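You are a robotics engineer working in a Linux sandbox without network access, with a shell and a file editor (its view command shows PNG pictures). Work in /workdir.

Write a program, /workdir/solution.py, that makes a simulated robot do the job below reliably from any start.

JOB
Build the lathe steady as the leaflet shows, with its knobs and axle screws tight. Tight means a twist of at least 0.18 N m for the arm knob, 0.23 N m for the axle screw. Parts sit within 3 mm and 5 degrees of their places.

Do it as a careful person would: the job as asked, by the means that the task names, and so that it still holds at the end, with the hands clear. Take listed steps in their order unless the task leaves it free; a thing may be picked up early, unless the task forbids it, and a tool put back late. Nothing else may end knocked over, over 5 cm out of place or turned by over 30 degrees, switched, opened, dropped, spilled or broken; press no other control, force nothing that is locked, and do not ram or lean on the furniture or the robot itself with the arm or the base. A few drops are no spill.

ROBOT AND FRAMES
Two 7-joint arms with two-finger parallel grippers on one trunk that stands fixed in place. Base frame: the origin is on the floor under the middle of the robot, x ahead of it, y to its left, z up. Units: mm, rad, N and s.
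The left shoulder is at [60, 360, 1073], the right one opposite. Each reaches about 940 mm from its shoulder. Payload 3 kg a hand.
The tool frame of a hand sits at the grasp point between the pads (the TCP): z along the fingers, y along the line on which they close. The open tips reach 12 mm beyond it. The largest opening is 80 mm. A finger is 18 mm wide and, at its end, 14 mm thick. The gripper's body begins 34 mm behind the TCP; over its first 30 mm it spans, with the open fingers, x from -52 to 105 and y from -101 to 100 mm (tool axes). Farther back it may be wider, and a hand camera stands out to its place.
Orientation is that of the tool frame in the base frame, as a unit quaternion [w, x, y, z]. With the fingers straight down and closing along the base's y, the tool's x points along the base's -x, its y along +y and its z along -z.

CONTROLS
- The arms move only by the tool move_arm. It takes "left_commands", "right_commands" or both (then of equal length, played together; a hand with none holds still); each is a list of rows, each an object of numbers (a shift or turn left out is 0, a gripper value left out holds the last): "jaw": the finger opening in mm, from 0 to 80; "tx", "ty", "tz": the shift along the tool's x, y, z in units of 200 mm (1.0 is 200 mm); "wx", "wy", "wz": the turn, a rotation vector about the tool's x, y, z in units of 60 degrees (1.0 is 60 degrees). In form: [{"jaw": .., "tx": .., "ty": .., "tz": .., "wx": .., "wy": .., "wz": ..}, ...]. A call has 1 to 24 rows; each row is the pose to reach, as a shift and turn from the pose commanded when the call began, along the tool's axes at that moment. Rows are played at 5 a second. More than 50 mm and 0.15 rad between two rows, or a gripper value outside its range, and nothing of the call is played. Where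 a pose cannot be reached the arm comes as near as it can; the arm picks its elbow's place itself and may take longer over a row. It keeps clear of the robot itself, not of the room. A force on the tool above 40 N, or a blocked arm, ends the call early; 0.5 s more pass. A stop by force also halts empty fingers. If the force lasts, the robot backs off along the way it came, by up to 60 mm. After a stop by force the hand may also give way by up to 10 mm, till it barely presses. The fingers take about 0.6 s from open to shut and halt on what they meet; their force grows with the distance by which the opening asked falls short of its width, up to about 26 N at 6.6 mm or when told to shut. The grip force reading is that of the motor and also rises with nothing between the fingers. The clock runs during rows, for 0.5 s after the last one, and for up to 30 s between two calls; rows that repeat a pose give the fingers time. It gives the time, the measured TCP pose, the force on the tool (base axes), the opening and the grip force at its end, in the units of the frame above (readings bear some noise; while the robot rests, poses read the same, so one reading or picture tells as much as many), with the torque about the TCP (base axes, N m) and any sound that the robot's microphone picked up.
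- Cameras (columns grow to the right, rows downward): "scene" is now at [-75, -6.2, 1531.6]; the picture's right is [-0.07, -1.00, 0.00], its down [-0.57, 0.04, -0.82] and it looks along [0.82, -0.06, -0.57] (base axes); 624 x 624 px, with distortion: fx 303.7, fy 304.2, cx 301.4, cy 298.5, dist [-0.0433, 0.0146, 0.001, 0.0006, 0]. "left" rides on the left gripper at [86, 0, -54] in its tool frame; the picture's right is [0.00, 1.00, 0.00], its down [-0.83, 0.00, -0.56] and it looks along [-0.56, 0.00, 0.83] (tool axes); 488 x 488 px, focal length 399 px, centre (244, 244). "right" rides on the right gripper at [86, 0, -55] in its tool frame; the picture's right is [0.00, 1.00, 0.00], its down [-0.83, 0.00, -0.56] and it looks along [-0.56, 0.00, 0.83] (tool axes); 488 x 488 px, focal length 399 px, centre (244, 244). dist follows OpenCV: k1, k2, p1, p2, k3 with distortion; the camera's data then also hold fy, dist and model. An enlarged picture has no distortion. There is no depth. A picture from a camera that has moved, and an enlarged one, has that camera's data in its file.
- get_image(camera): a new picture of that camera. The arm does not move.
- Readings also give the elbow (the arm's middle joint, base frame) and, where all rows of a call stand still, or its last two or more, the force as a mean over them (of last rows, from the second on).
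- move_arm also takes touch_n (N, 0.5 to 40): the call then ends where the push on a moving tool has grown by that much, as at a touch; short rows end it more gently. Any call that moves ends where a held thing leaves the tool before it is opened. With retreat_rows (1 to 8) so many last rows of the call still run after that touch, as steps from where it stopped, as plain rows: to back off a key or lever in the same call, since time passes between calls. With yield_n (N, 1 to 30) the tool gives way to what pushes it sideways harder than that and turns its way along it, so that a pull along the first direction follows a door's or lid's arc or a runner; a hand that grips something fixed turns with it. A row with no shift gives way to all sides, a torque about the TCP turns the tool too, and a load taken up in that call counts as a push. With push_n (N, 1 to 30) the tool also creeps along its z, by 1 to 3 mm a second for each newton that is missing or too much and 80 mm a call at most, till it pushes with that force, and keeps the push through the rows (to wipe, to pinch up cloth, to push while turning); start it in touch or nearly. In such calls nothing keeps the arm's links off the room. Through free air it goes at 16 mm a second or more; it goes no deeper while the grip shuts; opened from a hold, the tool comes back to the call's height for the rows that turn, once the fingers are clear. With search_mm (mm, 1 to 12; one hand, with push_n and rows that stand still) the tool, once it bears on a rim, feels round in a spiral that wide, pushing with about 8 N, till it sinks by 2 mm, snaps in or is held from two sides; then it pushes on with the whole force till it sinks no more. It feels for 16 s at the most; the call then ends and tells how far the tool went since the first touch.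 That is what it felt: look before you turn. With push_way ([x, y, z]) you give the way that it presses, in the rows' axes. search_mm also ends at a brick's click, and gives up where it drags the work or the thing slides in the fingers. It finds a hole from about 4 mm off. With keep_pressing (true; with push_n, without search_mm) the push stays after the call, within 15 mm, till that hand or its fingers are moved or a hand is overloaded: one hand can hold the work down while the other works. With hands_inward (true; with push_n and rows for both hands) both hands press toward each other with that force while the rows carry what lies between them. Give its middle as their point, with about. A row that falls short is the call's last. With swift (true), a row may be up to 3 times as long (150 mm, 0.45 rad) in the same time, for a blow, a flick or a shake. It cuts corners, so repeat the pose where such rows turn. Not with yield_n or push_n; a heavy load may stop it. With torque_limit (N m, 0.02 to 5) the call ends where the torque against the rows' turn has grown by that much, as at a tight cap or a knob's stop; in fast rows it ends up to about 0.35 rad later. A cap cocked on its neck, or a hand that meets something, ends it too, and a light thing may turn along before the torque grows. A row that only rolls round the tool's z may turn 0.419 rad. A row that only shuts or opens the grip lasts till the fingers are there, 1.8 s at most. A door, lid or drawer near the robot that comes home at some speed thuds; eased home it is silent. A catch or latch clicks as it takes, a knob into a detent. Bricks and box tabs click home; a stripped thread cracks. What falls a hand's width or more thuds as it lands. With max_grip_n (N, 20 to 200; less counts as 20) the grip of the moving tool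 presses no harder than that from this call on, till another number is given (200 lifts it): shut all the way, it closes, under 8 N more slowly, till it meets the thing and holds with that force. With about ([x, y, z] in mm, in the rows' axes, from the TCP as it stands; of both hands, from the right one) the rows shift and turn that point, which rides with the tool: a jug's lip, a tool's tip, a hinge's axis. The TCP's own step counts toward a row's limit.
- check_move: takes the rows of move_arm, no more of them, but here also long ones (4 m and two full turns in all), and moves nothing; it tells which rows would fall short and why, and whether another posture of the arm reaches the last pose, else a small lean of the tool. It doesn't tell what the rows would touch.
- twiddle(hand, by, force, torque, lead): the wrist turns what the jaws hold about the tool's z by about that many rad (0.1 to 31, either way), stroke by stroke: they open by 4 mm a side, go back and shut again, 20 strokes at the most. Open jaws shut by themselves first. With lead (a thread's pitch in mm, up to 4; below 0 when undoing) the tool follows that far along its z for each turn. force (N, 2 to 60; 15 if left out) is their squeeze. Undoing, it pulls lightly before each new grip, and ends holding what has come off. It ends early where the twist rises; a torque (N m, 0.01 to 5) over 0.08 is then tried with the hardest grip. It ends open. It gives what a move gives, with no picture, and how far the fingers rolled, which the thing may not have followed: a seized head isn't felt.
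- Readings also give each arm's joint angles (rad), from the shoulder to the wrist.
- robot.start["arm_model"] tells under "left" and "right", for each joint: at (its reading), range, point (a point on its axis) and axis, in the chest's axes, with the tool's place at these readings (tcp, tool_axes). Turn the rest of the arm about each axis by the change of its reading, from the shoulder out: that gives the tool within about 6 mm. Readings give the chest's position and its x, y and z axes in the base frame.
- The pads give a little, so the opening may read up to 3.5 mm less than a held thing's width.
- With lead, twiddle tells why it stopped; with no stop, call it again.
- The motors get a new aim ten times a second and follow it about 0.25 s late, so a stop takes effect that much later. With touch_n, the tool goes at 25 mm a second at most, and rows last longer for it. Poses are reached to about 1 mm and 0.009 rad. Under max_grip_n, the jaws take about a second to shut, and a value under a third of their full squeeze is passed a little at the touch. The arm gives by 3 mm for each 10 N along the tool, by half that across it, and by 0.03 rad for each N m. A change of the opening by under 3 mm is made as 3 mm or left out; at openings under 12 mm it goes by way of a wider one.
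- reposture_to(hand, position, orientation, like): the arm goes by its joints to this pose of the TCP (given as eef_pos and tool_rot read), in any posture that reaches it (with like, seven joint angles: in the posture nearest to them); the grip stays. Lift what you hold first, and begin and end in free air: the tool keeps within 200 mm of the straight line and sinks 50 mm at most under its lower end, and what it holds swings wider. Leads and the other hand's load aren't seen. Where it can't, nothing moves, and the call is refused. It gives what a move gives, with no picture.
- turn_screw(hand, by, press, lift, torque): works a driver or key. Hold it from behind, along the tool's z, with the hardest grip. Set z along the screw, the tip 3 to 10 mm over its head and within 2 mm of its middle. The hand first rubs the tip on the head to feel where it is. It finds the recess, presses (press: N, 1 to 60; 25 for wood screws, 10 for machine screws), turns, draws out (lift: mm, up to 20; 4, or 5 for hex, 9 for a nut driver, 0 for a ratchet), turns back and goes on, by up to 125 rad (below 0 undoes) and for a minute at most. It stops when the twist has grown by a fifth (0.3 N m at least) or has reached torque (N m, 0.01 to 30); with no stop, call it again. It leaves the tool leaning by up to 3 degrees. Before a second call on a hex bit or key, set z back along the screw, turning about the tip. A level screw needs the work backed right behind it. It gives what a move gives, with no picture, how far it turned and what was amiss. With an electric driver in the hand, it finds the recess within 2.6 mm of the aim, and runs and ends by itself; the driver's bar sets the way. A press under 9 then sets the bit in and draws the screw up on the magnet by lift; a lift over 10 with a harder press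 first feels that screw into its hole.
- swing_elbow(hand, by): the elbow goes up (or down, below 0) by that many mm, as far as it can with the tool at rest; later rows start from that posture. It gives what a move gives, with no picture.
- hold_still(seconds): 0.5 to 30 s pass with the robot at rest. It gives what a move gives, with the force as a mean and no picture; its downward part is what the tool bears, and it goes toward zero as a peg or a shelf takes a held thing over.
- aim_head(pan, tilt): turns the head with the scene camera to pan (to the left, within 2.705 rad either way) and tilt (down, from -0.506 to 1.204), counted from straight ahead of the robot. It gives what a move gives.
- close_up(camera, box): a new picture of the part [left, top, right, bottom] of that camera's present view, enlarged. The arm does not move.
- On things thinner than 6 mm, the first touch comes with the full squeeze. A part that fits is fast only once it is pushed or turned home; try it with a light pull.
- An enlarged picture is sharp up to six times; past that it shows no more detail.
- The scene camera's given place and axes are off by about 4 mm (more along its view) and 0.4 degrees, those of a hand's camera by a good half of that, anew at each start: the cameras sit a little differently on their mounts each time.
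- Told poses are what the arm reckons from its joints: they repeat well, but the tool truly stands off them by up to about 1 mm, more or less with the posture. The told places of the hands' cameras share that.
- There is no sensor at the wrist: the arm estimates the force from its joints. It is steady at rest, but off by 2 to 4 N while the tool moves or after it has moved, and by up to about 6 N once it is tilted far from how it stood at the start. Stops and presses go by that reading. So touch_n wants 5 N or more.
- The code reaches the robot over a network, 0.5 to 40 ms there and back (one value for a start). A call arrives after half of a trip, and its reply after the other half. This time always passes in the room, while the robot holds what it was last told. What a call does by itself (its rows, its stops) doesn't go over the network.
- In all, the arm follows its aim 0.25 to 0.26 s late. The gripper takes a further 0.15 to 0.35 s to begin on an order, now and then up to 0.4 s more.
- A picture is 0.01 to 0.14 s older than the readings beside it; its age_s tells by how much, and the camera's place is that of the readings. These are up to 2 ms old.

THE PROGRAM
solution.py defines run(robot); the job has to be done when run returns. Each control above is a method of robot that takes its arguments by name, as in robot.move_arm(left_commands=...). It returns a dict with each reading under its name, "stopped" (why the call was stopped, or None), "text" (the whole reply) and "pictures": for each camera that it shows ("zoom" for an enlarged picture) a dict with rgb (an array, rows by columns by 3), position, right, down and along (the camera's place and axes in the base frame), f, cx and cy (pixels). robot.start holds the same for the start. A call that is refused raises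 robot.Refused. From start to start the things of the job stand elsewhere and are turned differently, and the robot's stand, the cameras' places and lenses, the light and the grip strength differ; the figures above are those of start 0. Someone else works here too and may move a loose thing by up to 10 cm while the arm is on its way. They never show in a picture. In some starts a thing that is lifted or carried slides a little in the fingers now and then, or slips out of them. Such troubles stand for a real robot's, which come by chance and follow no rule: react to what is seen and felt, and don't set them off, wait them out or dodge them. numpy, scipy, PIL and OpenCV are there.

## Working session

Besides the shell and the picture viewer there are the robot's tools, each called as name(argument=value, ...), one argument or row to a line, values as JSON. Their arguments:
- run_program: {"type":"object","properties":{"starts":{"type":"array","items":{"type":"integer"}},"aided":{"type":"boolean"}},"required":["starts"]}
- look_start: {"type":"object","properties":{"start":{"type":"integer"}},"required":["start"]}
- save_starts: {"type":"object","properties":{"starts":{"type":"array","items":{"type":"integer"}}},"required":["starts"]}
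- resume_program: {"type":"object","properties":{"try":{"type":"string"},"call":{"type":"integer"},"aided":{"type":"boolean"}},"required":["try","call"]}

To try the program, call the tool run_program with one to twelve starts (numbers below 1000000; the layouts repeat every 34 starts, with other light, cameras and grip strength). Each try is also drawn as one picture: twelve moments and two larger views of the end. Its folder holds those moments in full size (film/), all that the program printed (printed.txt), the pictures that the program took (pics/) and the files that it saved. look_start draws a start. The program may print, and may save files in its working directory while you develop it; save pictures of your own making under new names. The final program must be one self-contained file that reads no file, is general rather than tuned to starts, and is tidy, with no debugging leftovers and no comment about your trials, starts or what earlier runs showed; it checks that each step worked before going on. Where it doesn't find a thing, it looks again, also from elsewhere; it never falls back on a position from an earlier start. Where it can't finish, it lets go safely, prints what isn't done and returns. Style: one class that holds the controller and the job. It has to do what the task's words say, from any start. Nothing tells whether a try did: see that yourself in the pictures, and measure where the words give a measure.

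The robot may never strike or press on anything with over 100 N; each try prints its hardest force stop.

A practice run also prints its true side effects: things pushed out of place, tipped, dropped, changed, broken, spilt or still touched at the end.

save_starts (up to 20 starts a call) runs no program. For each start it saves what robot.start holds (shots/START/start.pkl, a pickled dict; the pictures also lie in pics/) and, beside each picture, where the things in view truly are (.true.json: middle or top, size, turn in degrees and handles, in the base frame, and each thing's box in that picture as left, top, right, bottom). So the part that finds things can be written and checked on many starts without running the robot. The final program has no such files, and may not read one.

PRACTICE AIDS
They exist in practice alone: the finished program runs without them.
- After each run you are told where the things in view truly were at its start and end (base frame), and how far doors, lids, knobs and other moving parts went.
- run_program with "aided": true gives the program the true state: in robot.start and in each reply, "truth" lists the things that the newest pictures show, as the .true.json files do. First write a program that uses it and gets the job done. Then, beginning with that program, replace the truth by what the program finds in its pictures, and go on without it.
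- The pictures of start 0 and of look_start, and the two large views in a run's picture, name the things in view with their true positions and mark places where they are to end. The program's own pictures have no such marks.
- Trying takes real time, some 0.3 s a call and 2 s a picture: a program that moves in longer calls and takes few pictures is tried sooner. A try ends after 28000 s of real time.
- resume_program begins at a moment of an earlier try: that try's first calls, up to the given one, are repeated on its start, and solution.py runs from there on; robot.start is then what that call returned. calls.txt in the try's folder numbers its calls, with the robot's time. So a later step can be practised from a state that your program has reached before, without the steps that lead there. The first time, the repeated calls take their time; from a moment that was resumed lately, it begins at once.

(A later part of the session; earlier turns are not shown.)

```bash
cd /workdir; ls; wc -l src/*.py
```

```text
all_truth.txt
base0.py
cal.py
cam.py
cams0.pkl
collect.py
dat.py
dat2.py
det.py
dev.py
exp.py
kin.py
last.sh
lib0.py
meas.py
meas2.py
meas3.py
meas4.py
meas5.py
mk.sh
mont.py
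ov.py
par.sh
pics
runs
shots
solution.py
src
start0
t1.py
t2.py
t3.py
t4.py
t5.py
xb.py
  161 src/a_geo.py
   81 src/b_models.py
  233 src/c_fit.py
  103 src/d_space.py
  258 src/e_find.py
  225 src/f_plan.py
 1061 total
```

```bash
cd /workdir; cat src/a_geo.py src/b_models.py
```

```text
"""Builds the lathe steady shown on the leaflet with a two-armed robot.

Units are mm, rad, N and s. A pose is a 4 x 4 matrix; a part's own z axis
points up when the part is mounted, and its origin lies on its lowest face.
"""
from functools import cache
from itertools import product
from types import SimpleNamespace as Bag

import cv2
import numpy as np
from scipy.optimize import least_squares
from scipy.spatial.transform import Rotation

deg = np.radians
UP = np.array([0.0, 0.0, 1.0])
HANDS = ("left", "right")


# ---------------------------------------------------------------- poses

def unit(v):
    v = np.asarray(v, float)
    return v / (np.linalg.norm(v) + 1e-12)


def units(vectors):
    return vectors / (np.linalg.norm(vectors, axis=-1, keepdims=True) + 1e-9)


def ramp(values, low, high):
    return np.clip((values - low) / (high - low), 0, 1)


def turn(vector):
    """Rotation matrix of a rotation vector."""
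    return cv2.Rodrigues(np.asarray(vector, float))[0]


def turn_vector(matrix):
    return Rotation.from_matrix(matrix).as_rotvec()


def heading(angle):
    return np.array([np.cos(angle), np.sin(angle), 0.0])


def bearing(v):
    return float(np.arctan2(v[1], v[0]))


def wrap(angle, period=2 * np.pi):
    return (angle + period / 2) % period - period / 2


def angle_between(a, b):
    return float(np.arccos(np.clip(unit(a) @ unit(b), -1, 1)))


def pose(position=(0, 0, 0), rotation=None):
    result = np.eye(4)
    result[:3, 3] = position
    if rotation is not None:
        result[:3, :3] = rotation
    return result


def level_pose(position, yaw=0.0):
    return pose(position, turn(UP * yaw))


def apply(frame, points):
    return np.asarray(points, float) @ frame[:3, :3].T + frame[:3, 3]


def inverse(frame):
    return pose(-frame[:3, :3].T @ frame[:3, 3], frame[:3, :3].T)


def shifted(frame, shift):
    return pose(frame[:3, 3] + shift, frame[:3, :3])


def turned(frame, vector, about):
    """The frame turned by a rotation vector about a point."""
    rotation = turn(vector)
    return pose(about + rotation @ (frame[:3, 3] - about), rotation @ frame[:3, :3])


def swing(a, b):
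    """Rotation vector of the shortest turn from direction a to direction b."""
    axis = np.cross(a, b)
    if np.linalg.norm(axis) < 1e-9:
        axis = np.cross(a, [0.6, 0.8, 0.1])
    return unit(axis) * angle_between(a, b)


def blend(a, b, share):
    """The pose that lies a share of the way from a to b."""
    spin = turn_vector(b[:3, :3] @ a[:3, :3].T)
    return pose(a[:3, 3] + share * (b[:3, 3] - a[:3, 3]), turn(spin * share) @ a[:3, :3])


def tool_pose(position, yaw, lean=0.0, toward=0.0):
    """Fingers down with the camera on the side of yaw + pi, then leaned so
    that the fingers point a little toward the bearing `toward`."""
    tip = turn(np.cross(heading(toward), UP) * lean)
    return pose(position, tip @ turn(UP * yaw) @ np.diag([-1.0, 1.0, -1.0]))


# ---------------------------------------------------------------- solids

def circle(radius, z, centre=(0, 0), corners=32):
    a = np.arange(corners) * 2 * np.pi / corners
    return np.c_[centre[0] + radius * np.cos(a), centre[1] + radius * np.sin(a), np.full(corners, float(z))]


def rectangle(length, width, z, centre=(0, 0)):
    signs = np.array([[1, 1], [-1, 1], [-1, -1], [1, -1]])
    return np.c_[signs * [length / 2, width / 2] + centre, np.full(4, float(z))]


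def cylinder(radius, low, high, centre=(0, 0), chamfer=0.0, corners=32):
    rings = [(radius - chamfer, low), (radius, low + chamfer), (radius, high - chamfer), (radius - chamfer, high)]
    cloud = np.vstack([circle(r, z, centre, corners) for r, z in rings[:None if chamfer else 0] or rings[1:3]])
    return Bag(round=True, frame=pose([*centre, (low + high) / 2]), cloud=cloud, bore=0.0,
               half=np.array([radius, radius, (high - low) / 2]))


def block(length, width, low, high, centre=(0, 0), yaw=0.0):
    frame = level_pose([*centre, (low + high) / 2], yaw)
    half = np.array([length, width, high - low]) / 2
    cloud = apply(frame, np.vstack([rectangle(length, width, z) for z in (-half[2], half[2])]))
    return Bag(round=False, frame=frame, cloud=cloud, half=half)


def placed(frame, solid):
    return Bag(**{**vars(solid), "frame": frame @ solid.frame, "cloud": apply(frame, solid.cloud)})


def shell(low, high, spacing):
    """Points on the surface of a box."""
    axes = [np.linspace(a, b, int(np.ceil((b - a) / spacing)) + 1) for a, b in zip(low, high)]
    points = np.stack(np.meshgrid(*axes), -1).reshape(-1, 3)
    return points[(np.isclose(points, low) | np.isclose(points, high)).any(1)]


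def skin(solid):
    """Points on the surface of a solid."""
    points = shell(-solid.half, solid.half, max(3.0, solid.half.max() / 12))
    if solid.round:
        across = np.abs(points[:, :2]).max(1) / (np.hypot(*points[:, :2].T) + 1e-9)
        points[:, :2] *= across[:, None]
    return apply(solid.frame, points)


def layer(*solids, dark=False, marks=()):
    """Solids of one colour. Marks are the outlines of openings: (polygon, direction that it faces)."""
    return Bag(solids=solids, dark=dark, marks=marks)


# ---------------------------------------------------------------- the parts

RING_TOP, STUD_TOP, STUD_RADIUS, SLOT, HOLE = 18.0, 46.0, 104.0, 17.0, -45.0
STUDS = deg([0, 120, 240])
BOARD_TOP, KEY_BLOCK = 9.0, np.array([110.0, -290.0, 45.0])


def hollow(solid, bore):
    return Bag(**{**vars(solid), "bore": bore})


def rounded(length, width, low, high, radius):
    cuts = np.array([[0, 1, 1], [1, 0, 1], [1, 1, 0], [0.42, 0.42, 0.42]]) * radius
    cloud = np.vstack([block(length - 2 * x, width - 2 * y, low + z, high - z).cloud for x, y, z in cuts])
    return Bag(**{**vars(block(length, width, low, high)), "cloud": cloud})


def cone(narrow, wide, low, high):
    return Bag(**{**vars(cylinder(wide, low, high)), "cloud": np.vstack([circle(narrow, low), circle(wide, high)])})


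def opening(radius, z, centre=(0, 0), facing=UP):
    return circle(radius, z, centre), facing


def model(*layers, height):
    solids = [solid for part in layers for solid in part.solids]
    return Bag(layers=layers, solids=solids, height=height, middle=UP * height / 2,
               skin=np.vstack([skin(solid) for solid in solids]))


MODELS = {
    "board": model(
        layer(block(305, 795, -0.1, 0), dark=True),
        layer(block(160, 24, 0, 12, (-50, -292)), block(160, 24, 0, 28, (-50, -355)),
              marks=[opening(radius, z, (x, y)) for x in (-115, -50, 15)
                     for radius, z, y in ((5.4, 12, -292), (3.3, 28, -355))]),
        layer(block(36, 40, 0, KEY_BLOCK[2], KEY_BLOCK[:2]), marks=[opening(3.8, KEY_BLOCK[2], KEY_BLOCK[:2])]),
        height=0),
    "ring": model(
        layer(hollow(cylinder(125, 0, RING_TOP), 66), block(60, 140, 0, RING_TOP, (-120, 0)),
              marks=[(circle(67.5, RING_TOP, corners=64), UP)]),
        layer(*[block(44, 6.5, RING_TOP, RING_TOP + 3.6, (heading(a) * 96.6 + heading(a + np.pi / 2) * side)[:2], a)
                for a in STUDS for side in (-18, 18)], dark=True),
        layer(*[cylinder(3, RING_TOP, STUD_TOP, heading(a)[:2] * STUD_RADIUS, 0.8) for a in STUDS],
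              *[cylinder(4, RING_TOP, RING_TOP + 16, (-134, y), 0.9) for y in (-40, 40)]),
        height=36),
    "foot": model(
        layer(block(120, 28, 0, 30), marks=[opening(4.3, z, (x, 0), UP * np.sign(z - 1))
                                            for x in (-40, 40) for z in (0, 30)]),
        height=30),
    "arm": model(
        layer(block(118, 28, 0, 12), marks=[opening(5.3, 12, (HOLE, 0)), (rectangle(23, 6.9, 12, (SLOT, 0)), UP)]),
        height=12),
    "washer": model(
        layer(cylinder(13, 0, 9, chamfer=0.5), marks=[opening(3.4, 8.6), opening(3.4, 0.4, facing=-UP)]),
        height=9),
    "knob": model(
        layer(cylinder(7, 0, 9, chamfer=0.5)),
        layer(cylinder(12.7, 9, 22, chamfer=1),
              *[cylinder(4.4, 9, 22, heading(a)[:2] * 11.4, 1, 16) for a in deg(np.arange(0, 360, 60))], dark=True),
        height=22),
    "axle": model(
        layer(cylinder(5, 0, 6, chamfer=0.5), cylinder(9, 6, 11, chamfer=0.6), cylinder(6, 11, 30, chamfer=0.6),
              marks=[opening(3.1, 29.2)]),
        height=30),
    "wheel": model(
        layer(cylinder(19, 0.4, 17.6, chamfer=2, corners=28),
              marks=[opening(6.25, 17.5), opening(6.25, 0.5, facing=-UP)]),
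        height=18),
    "screw": model(
        layer(cylinder(2.85, 0, 35.5, chamfer=0.9), cylinder(8.9, 35.5, 36.8), cylinder(4.8, 36.8, 42, chamfer=0.4),
              dark=True),
        height=42),
    "key": model(
        layer(cylinder(2.5, 0, 76), dark=True),
        layer(cone(4.1, 7.9, 76, 92), rounded(75.5, 19.8, 92, 114, 3)),
        height=114),
}
```

```bash
cd /workdir; cat src/c_fit.py src/d_space.py
```

```text
# ---------------------------------------------------------------- pictures

def project(shot, points):
    local = (np.asarray(points, float) - shot.frame[:3, 3]) @ shot.frame[:3, :3]
    return local[..., :2] / np.maximum(local[..., 2:], 1e-3) * shot.f + shot.centre


def unproject(shot, pixels, z):
    """Where the rays through pixels meet the level z."""
    flat = (np.asarray(pixels, float) - shot.centre) / shot.f
    rays = np.concatenate([flat, np.ones_like(flat[..., :1])], -1) @ shot.frame[:3, :3].T
    return shot.frame[:3, 3] + rays * (z - shot.frame[2, 3]) / np.minimum(rays[..., 2:], -1e-3)


def scale_at(shot, point):
    """Pixels per mm at a point."""
    return shot.f / max((point - shot.frame[:3, 3]) @ shot.frame[:3, 2], 1.0)


def sample(image, pixels):
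    pixels = np.asarray(pixels, np.float32)
    return cv2.remap(image, pixels[..., 0], pixels[..., 1], cv2.INTER_LINEAR, borderMode=cv2.BORDER_REPLICATE)


def hull(pixels):
    """Indices of the convex hull, running so that (dy, -dx) points outward."""
    return cv2.convexHull(pixels.astype(np.float32), returnPoints=False)[:, 0]


def depth_inside(polygon, pixels):
    """How far pixels lie inside a convex polygon."""
    along = np.roll(polygon, -1, 0) - polygon
    outward = along[:, ::-1] * [1, -1] / (np.hypot(*along.T)[:, None] + 1e-9)
    return ((polygon * outward).sum(1) - pixels @ outward.T).min(1)


def paint(mask, pixels, value=1):
    corners = cv2.convexHull(np.round(np.clip(pixels, -3e3, 3e3) * 16).astype(np.int32))
    cv2.fillConvexPoly(mask, corners, value, cv2.LINE_8, 4)


def trace(points, pixels, spacing):
    """Evenly spaced samples of a closed outline: points, pixels and outward normals."""
    along = np.roll(pixels, -1, 0) - pixels
    lengths = np.hypot(*along.T) + 1e-9
    ends = np.cumsum(lengths)
    steps = np.linspace(0, ends[-1], int(np.clip(ends[-1] / spacing, 8, 400)), endpoint=False) + 0.01
    edge = np.minimum(np.searchsorted(ends, steps), len(ends) - 1)
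    share = (1 - (ends[edge] - steps) / lengths[edge])[:, None]
    spots = points[edge] + share * (np.roll(points, -1, 0) - points)[edge]
    return spots, pixels[edge] + share * along[edge], along[edge][:, ::-1] * [1, -1] / lengths[edge, None]


def in_view(shot, points, border=3):
    """Which points lie inside the picture and behind none of its blinds (the fingers and what they hold)."""
    pixels = project(shot, points)
    seen = ((pixels > border) & (pixels < shot.size - 1 - border)).all(-1)
    for solid in shot.blinds:
        back = inverse(solid.frame)
        eye = apply(back, shot.frame[:3, 3])
        rays = apply(back, points) - eye + 1e-9
        near, far = np.sort([(-solid.half - eye) / rays, (solid.half - eye) / rays], 0)
        seen &= near.max(-1) > np.minimum(far.min(-1), 0.995)
    return seen


def in_sight(shot, points):
    """Which points are in view and not behind the shot's screen of heights."""
    seen = in_view(shot, points)
    if shot.screen is not None:
        rays = points[seen, None] + units(shot.frame[:3, 3] - points[seen])[:, None] * np.arange(4, 130, 5)[:, None]
        seen[seen] = (rays[..., 2] > height_at(shot.screen, rays) - 2).all(1)
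    return seen


def outline(shot, layers, frame, spacing, focus=None):
    """The visible outline of a model: points (in its frame), normals (in the picture), dark inside or not."""
    eye = apply(inverse(frame), shot.frame[:3, 3])
    covers, found = [], []
    for part in reversed(layers):
        loops = [(solid.cloud, part.dark) for solid in part.solids]
        loops += [(points, True) for points, facing in part.marks if unit(eye - points[0]) @ facing > 0.25]
        shapes = []
        for points, _ in loops:
            pixels = project(shot, apply(frame, points))
            order = hull(pixels)
            shapes.append((points[order], pixels[order]))
        bodies = [pixels for _, pixels in shapes[:len(part.solids)]]
        for index, (points, corners) in enumerate(shapes):
            spots, pixels, normals = trace(points, corners, spacing)
            seen = np.ones(len(spots), bool)
            for other in covers:
                seen &= depth_inside(other, pixels) < -2.0
            if index < len(bodies):
                for other in bodies[:index] + bodies[index + 1:]:
                    seen &= depth_inside(other, pixels) < -0.3
            found.append(np.c_[spots, normals, np.full(len(spots), loops[index][1])][seen])
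        covers += bodies
    found = np.vstack(found)
    if focus is not None:
        found = found[np.hypot(*(found[:, :2] - focus[:2]).T) < focus[2]]
    found = found[in_sight(shot, apply(frame, found[:, :3]))]
    return found[:, :3], found[:, 3:5], found[:, 5] > 0


def edge_strength(step, dark):
    """Strength of colour steps (outside minus inside); around a dark thing only a rise counts."""
    return np.where(dark, np.maximum(step.mean(-1), 0), np.sqrt((step ** 2).mean(-1)))


def find_edges(shot, pixels, normals, dark, reach):
    """Offset along each normal, and strength, of the best edge within reach."""
    stride = max(0.5, reach / 8)
    width = max(2, int(round(0.8 / stride)))
    count = int(np.ceil(reach / stride)) + 1
    offsets = np.arange(-count - width, count + width + 1) * stride
    line = pixels[:, None] + offsets[:, None] * normals[:, None]
    across = normals[:, None, ::-1] * [1, -1] * max(1.0, stride)
    profile = sum(sample(shot.image, line + k * across) for k in (-1, 0, 1)) / 3
    profile = cv2.blur(profile, (3, 1))
    strength = edge_strength(profile[:, 2 * width:] - profile[:, :-2 * width], dark[:, None])
    offsets = offsets[width:-width]
    before, here, after = strength[:, :-2], strength[:, 1:-1], strength[:, 2:]
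    merit = np.sqrt(here) * ((here >= before) & (here > after)) * np.exp(-0.7 * (offsets[1:-1] / reach) ** 2)
    rows, best = np.arange(len(pixels)), merit.argmax(1)
    a, b, c = before[rows, best], here[rows, best], after[rows, best]
    fine = np.clip(0.5 * (a - c) / np.minimum(a - 2 * b + c, -1e-6), -0.5, 0.5)
    gloom = 1 + 30 / (10 + profile.mean((1, 2)))
    return offsets[best + 1] + fine * stride, b * gloom * (merit[rows, best] > 0)


def best_shift(shot, pixels, normals, dark, reach):
    """The shift in the picture, within reach, that lays an outline best on edges."""
    stride = max(1.0, reach / 9)
    grid = np.arange(-9, 10) * stride
    shifts = np.stack(np.meshgrid(grid, grid), -1).reshape(-1, 2)
    shifts = shifts[np.hypot(*shifts.T) <= reach + 0.01]
    few = slice(None, None, max(1, len(pixels) // 150))
    spots, span = pixels[few] + shifts[:, None], normals[few] * max(1.5, stride)
    strength = edge_strength(sample(shot.image, spots + span) - sample(shot.image, spots - span), dark[few])
    merit = (strength / (strength + 20)).mean(1) * (1 - 0.1 * (np.hypot(*shifts.T) / reach) ** 2)
    return shifts[merit.argmax()]


def fit(shots, layers, frame, doubt, reach, middle=(0, 0, 0), slack=0.0, focus=None):
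    """Lays a model on the edges of pictures, starting from a pose.

    doubt holds the standard deviations of that pose (shifts along and turns
    about the base axes), reach how far (mm) the outline may have to move, and
    slack how far (mm) each picture may be off against the others. With a focus
    (x, y, radius) only that much of the model counts.
    """
    start, nudges = frame, np.zeros((len(shots), 2))
    prior = np.diag(np.maximum(np.r_[doubt, np.full(nudges.size, slack)], 1e-5) ** -2.0)
    result = Bag(pose=frame, match=0.0, pairs=[], seen=0)
    for stage, share in enumerate((1.0, 0.45, 0.45, 0.25, 0.12, 0.0, 0.0)):
        centre = apply(frame, middle)
        rows, misses, weights, widths, hits, result.pairs = [], [], [], [], [], []
        for index, shot in enumerate(shots):
            scale = scale_at(shot, centre)
            points, normals, dark = outline(shot, layers, frame, max(3.0, 0.8 * scale), focus)
            if len(points) < 8:
                continue
            world = apply(frame, points)
            pixels = project(shot, world) + nudges[index] * scale
            span = max(2.0, 0.35 * scale, share * reach * scale)
            if stage == 0:
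                offsets = normals @ best_shift(shot, pixels, normals, dark, span)
                strength = np.full(len(points), 30.0)
            else:
                offsets, strength = find_edges(shot, pixels, normals, dark, span)
            depth = (world - shot.frame[:3, 3]) @ shot.frame[:3, 2]
            slope = np.c_[normals * shot.f, -((pixels - shot.centre) * normals).sum(1)] / depth[:, None]
            slope = slope @ shot.frame[:3, :3].T
            own = np.kron(np.eye(len(shots))[index], normals * scale)
            noise = max(0.5, 0.12 * scale, 0.3 * span if stage else 0) * np.sqrt(max(1, len(points) / 40))
            sure = strength ** 2 / (strength ** 2 + 8 ** 2)
            rows.append(np.c_[slope, np.cross(world - centre, slope) * (stage > 0), own] / noise)
            misses.append(offsets / noise)
            weights.append(sure)
            widths.append(np.full(len(points), (0.4 if stage else 9) * span / noise))
            hits.append(sure * (np.abs(offsets) < max(1.2, 0.3 * scale)))
            result.pairs.append((shot, points, pixels + offsets[:, None] * normals, normals, sure))
        if not rows:
            return Bag(pose=start, match=0.0, pairs=[], seen=0)
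        rows, misses, weights, widths, hits = map(np.concatenate, (rows, misses, weights, widths, hits))
        gone = np.r_[centre - apply(start, middle), turn_vector(frame[:3, :3] @ start[:3, :3].T), nudges.ravel()]
        step = np.zeros(len(gone))
        for _ in range(4):
            weight = weights / (1 + ((misses - rows @ step) / widths) ** 2) ** 2
            step = np.linalg.solve(rows.T @ (rows * weight[:, None]) + prior, rows.T @ (weight * misses) - prior @ gone)
        frame, nudges = shifted(turned(frame, step[3:6], centre), step[:3]), nudges + step[6:].reshape(-1, 2)
        result.pose, result.match, result.seen = frame, float(hits.mean()), len(hits)
    return result


def pad_edges(shot, mount):
    """The borders between each white finger and its dark pad: points (tool frame), pixels, normals, weights."""
    shot, found = Bag(**{**vars(shot), "frame": mount}), []
    for side in (1, -1):
        lines = np.array([np.linspace([8.5, 9.4, -3], [8.5, 9.4, 5], 9), np.linspace([6, 8, -6.1], [-5, 8, -6.1], 9)])
        lines = (lines + [0, shot.jaw / 2, 0]) * [1, side, 1]
        pixels = project(shot, lines)
        along = pixels[:, -1] - pixels[:, 0]
        normals = np.repeat(side * along[:, ::-1] * [1, -1] / np.hypot(*along.T)[:, None], 9, 0)
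        pixels, dark = pixels.reshape(-1, 2), np.ones(18, bool)
        for reach in (30, 6):
            pixels = pixels + best_shift(shot, pixels, normals, dark, reach)
        offsets, strength = find_edges(shot, pixels, normals, dark, 3)
        found.append((lines.reshape(-1, 3), pixels + offsets[:, None] * normals, normals, (strength > 25) * 1.0))
    return found


def calibrate(fits, mount):
    """The camera's true pose on the hand, from fits of the ring at rest and from the pads in those pictures."""
    pairs = [found.pairs[0] for found in fits]
    pads = [edges for shot, *_ in pairs for edges in pad_edges(shot, mount)]

    def corrected(frame, change):
        return frame @ pose(change[:3], turn(change[3:] / 1000))

    def misses(change):
        camera, ring = corrected(mount, change[:6]), corrected(fits[0].pose, change[6:])
        sets = [(inverse(shot.tool) @ ring, points, pixels, normals, sure * np.sqrt(40 / len(sure)))
                for shot, points, pixels, normals, sure in pairs] + [(np.eye(4), *edges) for edges in pads]
        lens = Bag(frame=camera, f=pairs[0][0].f, centre=pairs[0][0].centre)
        return np.concatenate([((project(lens, apply(frame, points)) - pixels) * normals).sum(1) * weights
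                               for frame, points, pixels, normals, weights in sets] + [change[:3] / 6, change[3:6] / 12])

    best = least_squares(misses, np.zeros(12), loss="cauchy", f_scale=0.7)
    return Bag(mount=corrected(mount, best.x[:6]), ring=corrected(fits[0].pose, best.x[6:]), error=np.median(np.abs(best.fun)))


# ---------------------------------------------------------------- reach

SHOULDERS = {"left": np.array([60.0, 360.0, 1073.0]), "right": np.array([60.0, -360.0, 1073.0])}
SIDES = {"left": 1, "right": -1}
UPPER_ARM, FOREARM, FOREARM_KINK, WRIST_OFFSET, HAND_LENGTH = 326.6, 392.8, 0.212, 88.0, 207.0
ROLL_MIDDLE, ROLL_RANGE = -0.785, 2.862


def posture(hand, frames):
    """Shoulder-to-wrist distance, wrist bend and last joint's angle for tool poses, with the elbow up."""
    axis = frames[..., :3, 2]
    back = frames[..., :3, 3] - HAND_LENGTH * axis - SHOULDERS[hand]
    forearm = units(back * [1, 1, 0])
    for _ in range(4):
        offset = units(forearm - (forearm * axis).sum(-1, keepdims=True) * axis)
        wrist = back - WRIST_OFFSET * offset
        stretch = np.linalg.norm(wrist, axis=-1, keepdims=True)
        corner = np.arccos(np.clip((stretch ** 2 + FOREARM ** 2 - UPPER_ARM ** 2) / (2 * stretch * FOREARM), -1, 1))
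        pitch = np.arcsin(wrist[..., 2:] / stretch) - corner - FOREARM_KINK
        forearm = np.cos(pitch) * units(wrist * [1, 1, 0]) + np.sin(pitch) * UP
    roll = np.arctan2(-(offset * frames[..., :3, 1]).sum(-1), -(offset * frames[..., :3, 0]).sum(-1))
    bend = np.arccos(np.clip((forearm * axis).sum(-1), -1, 1))
    return stretch[..., 0], bend, ROLL_MIDDLE + wrap(SIDES[hand] * roll - ROLL_MIDDLE)


def strain(hand, frames):
    """Cost of coming near the arm's limits; infinite beyond them."""
    stretch, bend, roll = posture(hand, frames)
    nearness = np.maximum([(stretch - 685) / 22, (0.7 - bend) / 0.3, (np.abs(roll - ROLL_MIDDLE) - 2.3) / 0.4], 0)
    return np.where(nearness.max(0) > 1, np.inf, (nearness ** 2).sum(0))


def attitude(frame):
    """The yaw and the lean (as a level vector) that give this frame through tool_pose."""
    tilt = swing(-UP, frame[:3, 2])
    return bearing(-(turn(-tilt) @ frame[:3, 0])), np.cross(UP, tilt)


def sweep(hand, start, end, roll):
    """Closely spaced tool poses from start to end, turning the way round that the last joint allows."""
    (yaw, lean), (last_yaw, last_lean) = attitude(start), attitude(end)
    outward = [bearing(frame[:3, 3] - SHOULDERS[hand]) for frame in (start, end)]
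    expected = SIDES[hand] * (posture(hand, end)[2] - roll) + outward[1] - outward[0]
    spin, tip, way = expected + wrap(last_yaw - yaw - expected), last_lean - lean, end[:3, 3] - start[:3, 3]
    count = 4 * int(max(1, np.ceil(np.linalg.norm(way) / 45), np.ceil((abs(spin) + np.linalg.norm(tip)) / 0.13)))
    return np.array([tool_pose(start[:3, 3] + share * way, yaw + share * spin, np.linalg.norm(lean + share * tip),
                               bearing(lean + share * tip)) for share in np.linspace(0, 1, count + 1)])


# ---------------------------------------------------------------- free space

MAP_CORNER, MAP_SIZE = np.array([400, -900]), (800, 1700)
HAND_BOXES = (((-20, -100, -104), (20, 100, -34)), ((-52, -16, -80), (-31, 16, -42)),
              ((24, -14, -80), (70, 14, -62)), ((70, -15, -78), (103, 15, -44)))
HAND = np.vstack([*[shell(low, high, 13) for low, high in HAND_BOXES],
                  *[circle(44 if z > -150 else 58, z, corners=20) for z in range(-105, -280, -22)]])
HAND_CORNERS = np.vstack([shell(low, high, 999) for low, high in HAND_BOXES])


@cache
def fingers(inner, opening, spacing=3.6):
    """Points around the room that the fingers pass while they close from an opening to an inner width."""
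    points = shell((-9, 0, -33), (9, 14 + (opening - inner) / 2, 12), spacing)
    points = points[(points[:, 2] > 4) | (np.abs(points[:, 0]) > 8.9) & ((points[:, 1] == 0) | (points[:, 1] == points[:, 1].max()))]
    points[:, 1] += inner / 2 + (points[:, 1] > 0) * np.maximum(-8 - points[:, 2], 0) * 0.8
    return np.vstack([points, points * [1, -1, 1]])


def finger_blocks(opening):
    return [block(18.5, thick, low, high, (0, side * (opening + thick + 1) / 2))
            for side in (1, -1) for thick, low, high in ((14, -8, 12.5), (32, -34, -8))]


def build_up(heights, solids):
    """A copy of a height map with solids standing on it."""
    heights = heights.copy()
    for solid in solids:
        corners = solid.cloud[:, :2] - MAP_CORNER
        low = np.clip(corners.min(0).astype(int) - 2, 0, np.array(MAP_SIZE) - 1)
        high = np.clip(corners.max(0).astype(int) + 3, low + 1, MAP_SIZE)
        mask = np.zeros(high - low, np.uint8)
        paint(mask, (corners - low)[:, ::-1])
        if getattr(solid, "bore", 0):
            paint(mask, (apply(solid.frame, circle(solid.bore, 0))[:, :2] - MAP_CORNER - low)[:, ::-1], 0)
        patch = heights[low[0]:high[0], low[1]:high[1]]
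        patch[mask > 0] = np.maximum(patch[mask > 0], solid.cloud[:, 2].max())
    return heights


def widen(heights, margin):
    return cv2.dilate(heights, cv2.getStructuringElement(cv2.MORPH_ELLIPSE, (2 * margin + 1,) * 2))


def height_at(heights, points):
    cells = np.clip(np.rint(points[..., :2] - MAP_CORNER).astype(int), 0, np.array(MAP_SIZE) - 1)
    return heights[cells[..., 0], cells[..., 1]]


def headroom(heights, frames, points):
    """How far points that ride on frames stay above a height map."""
    world = points @ np.swapaxes(frames[..., :3, :3], -1, -2) + frames[..., None, :3, 3]
    return (world[..., 2] - height_at(heights, world)).min(-1)
```

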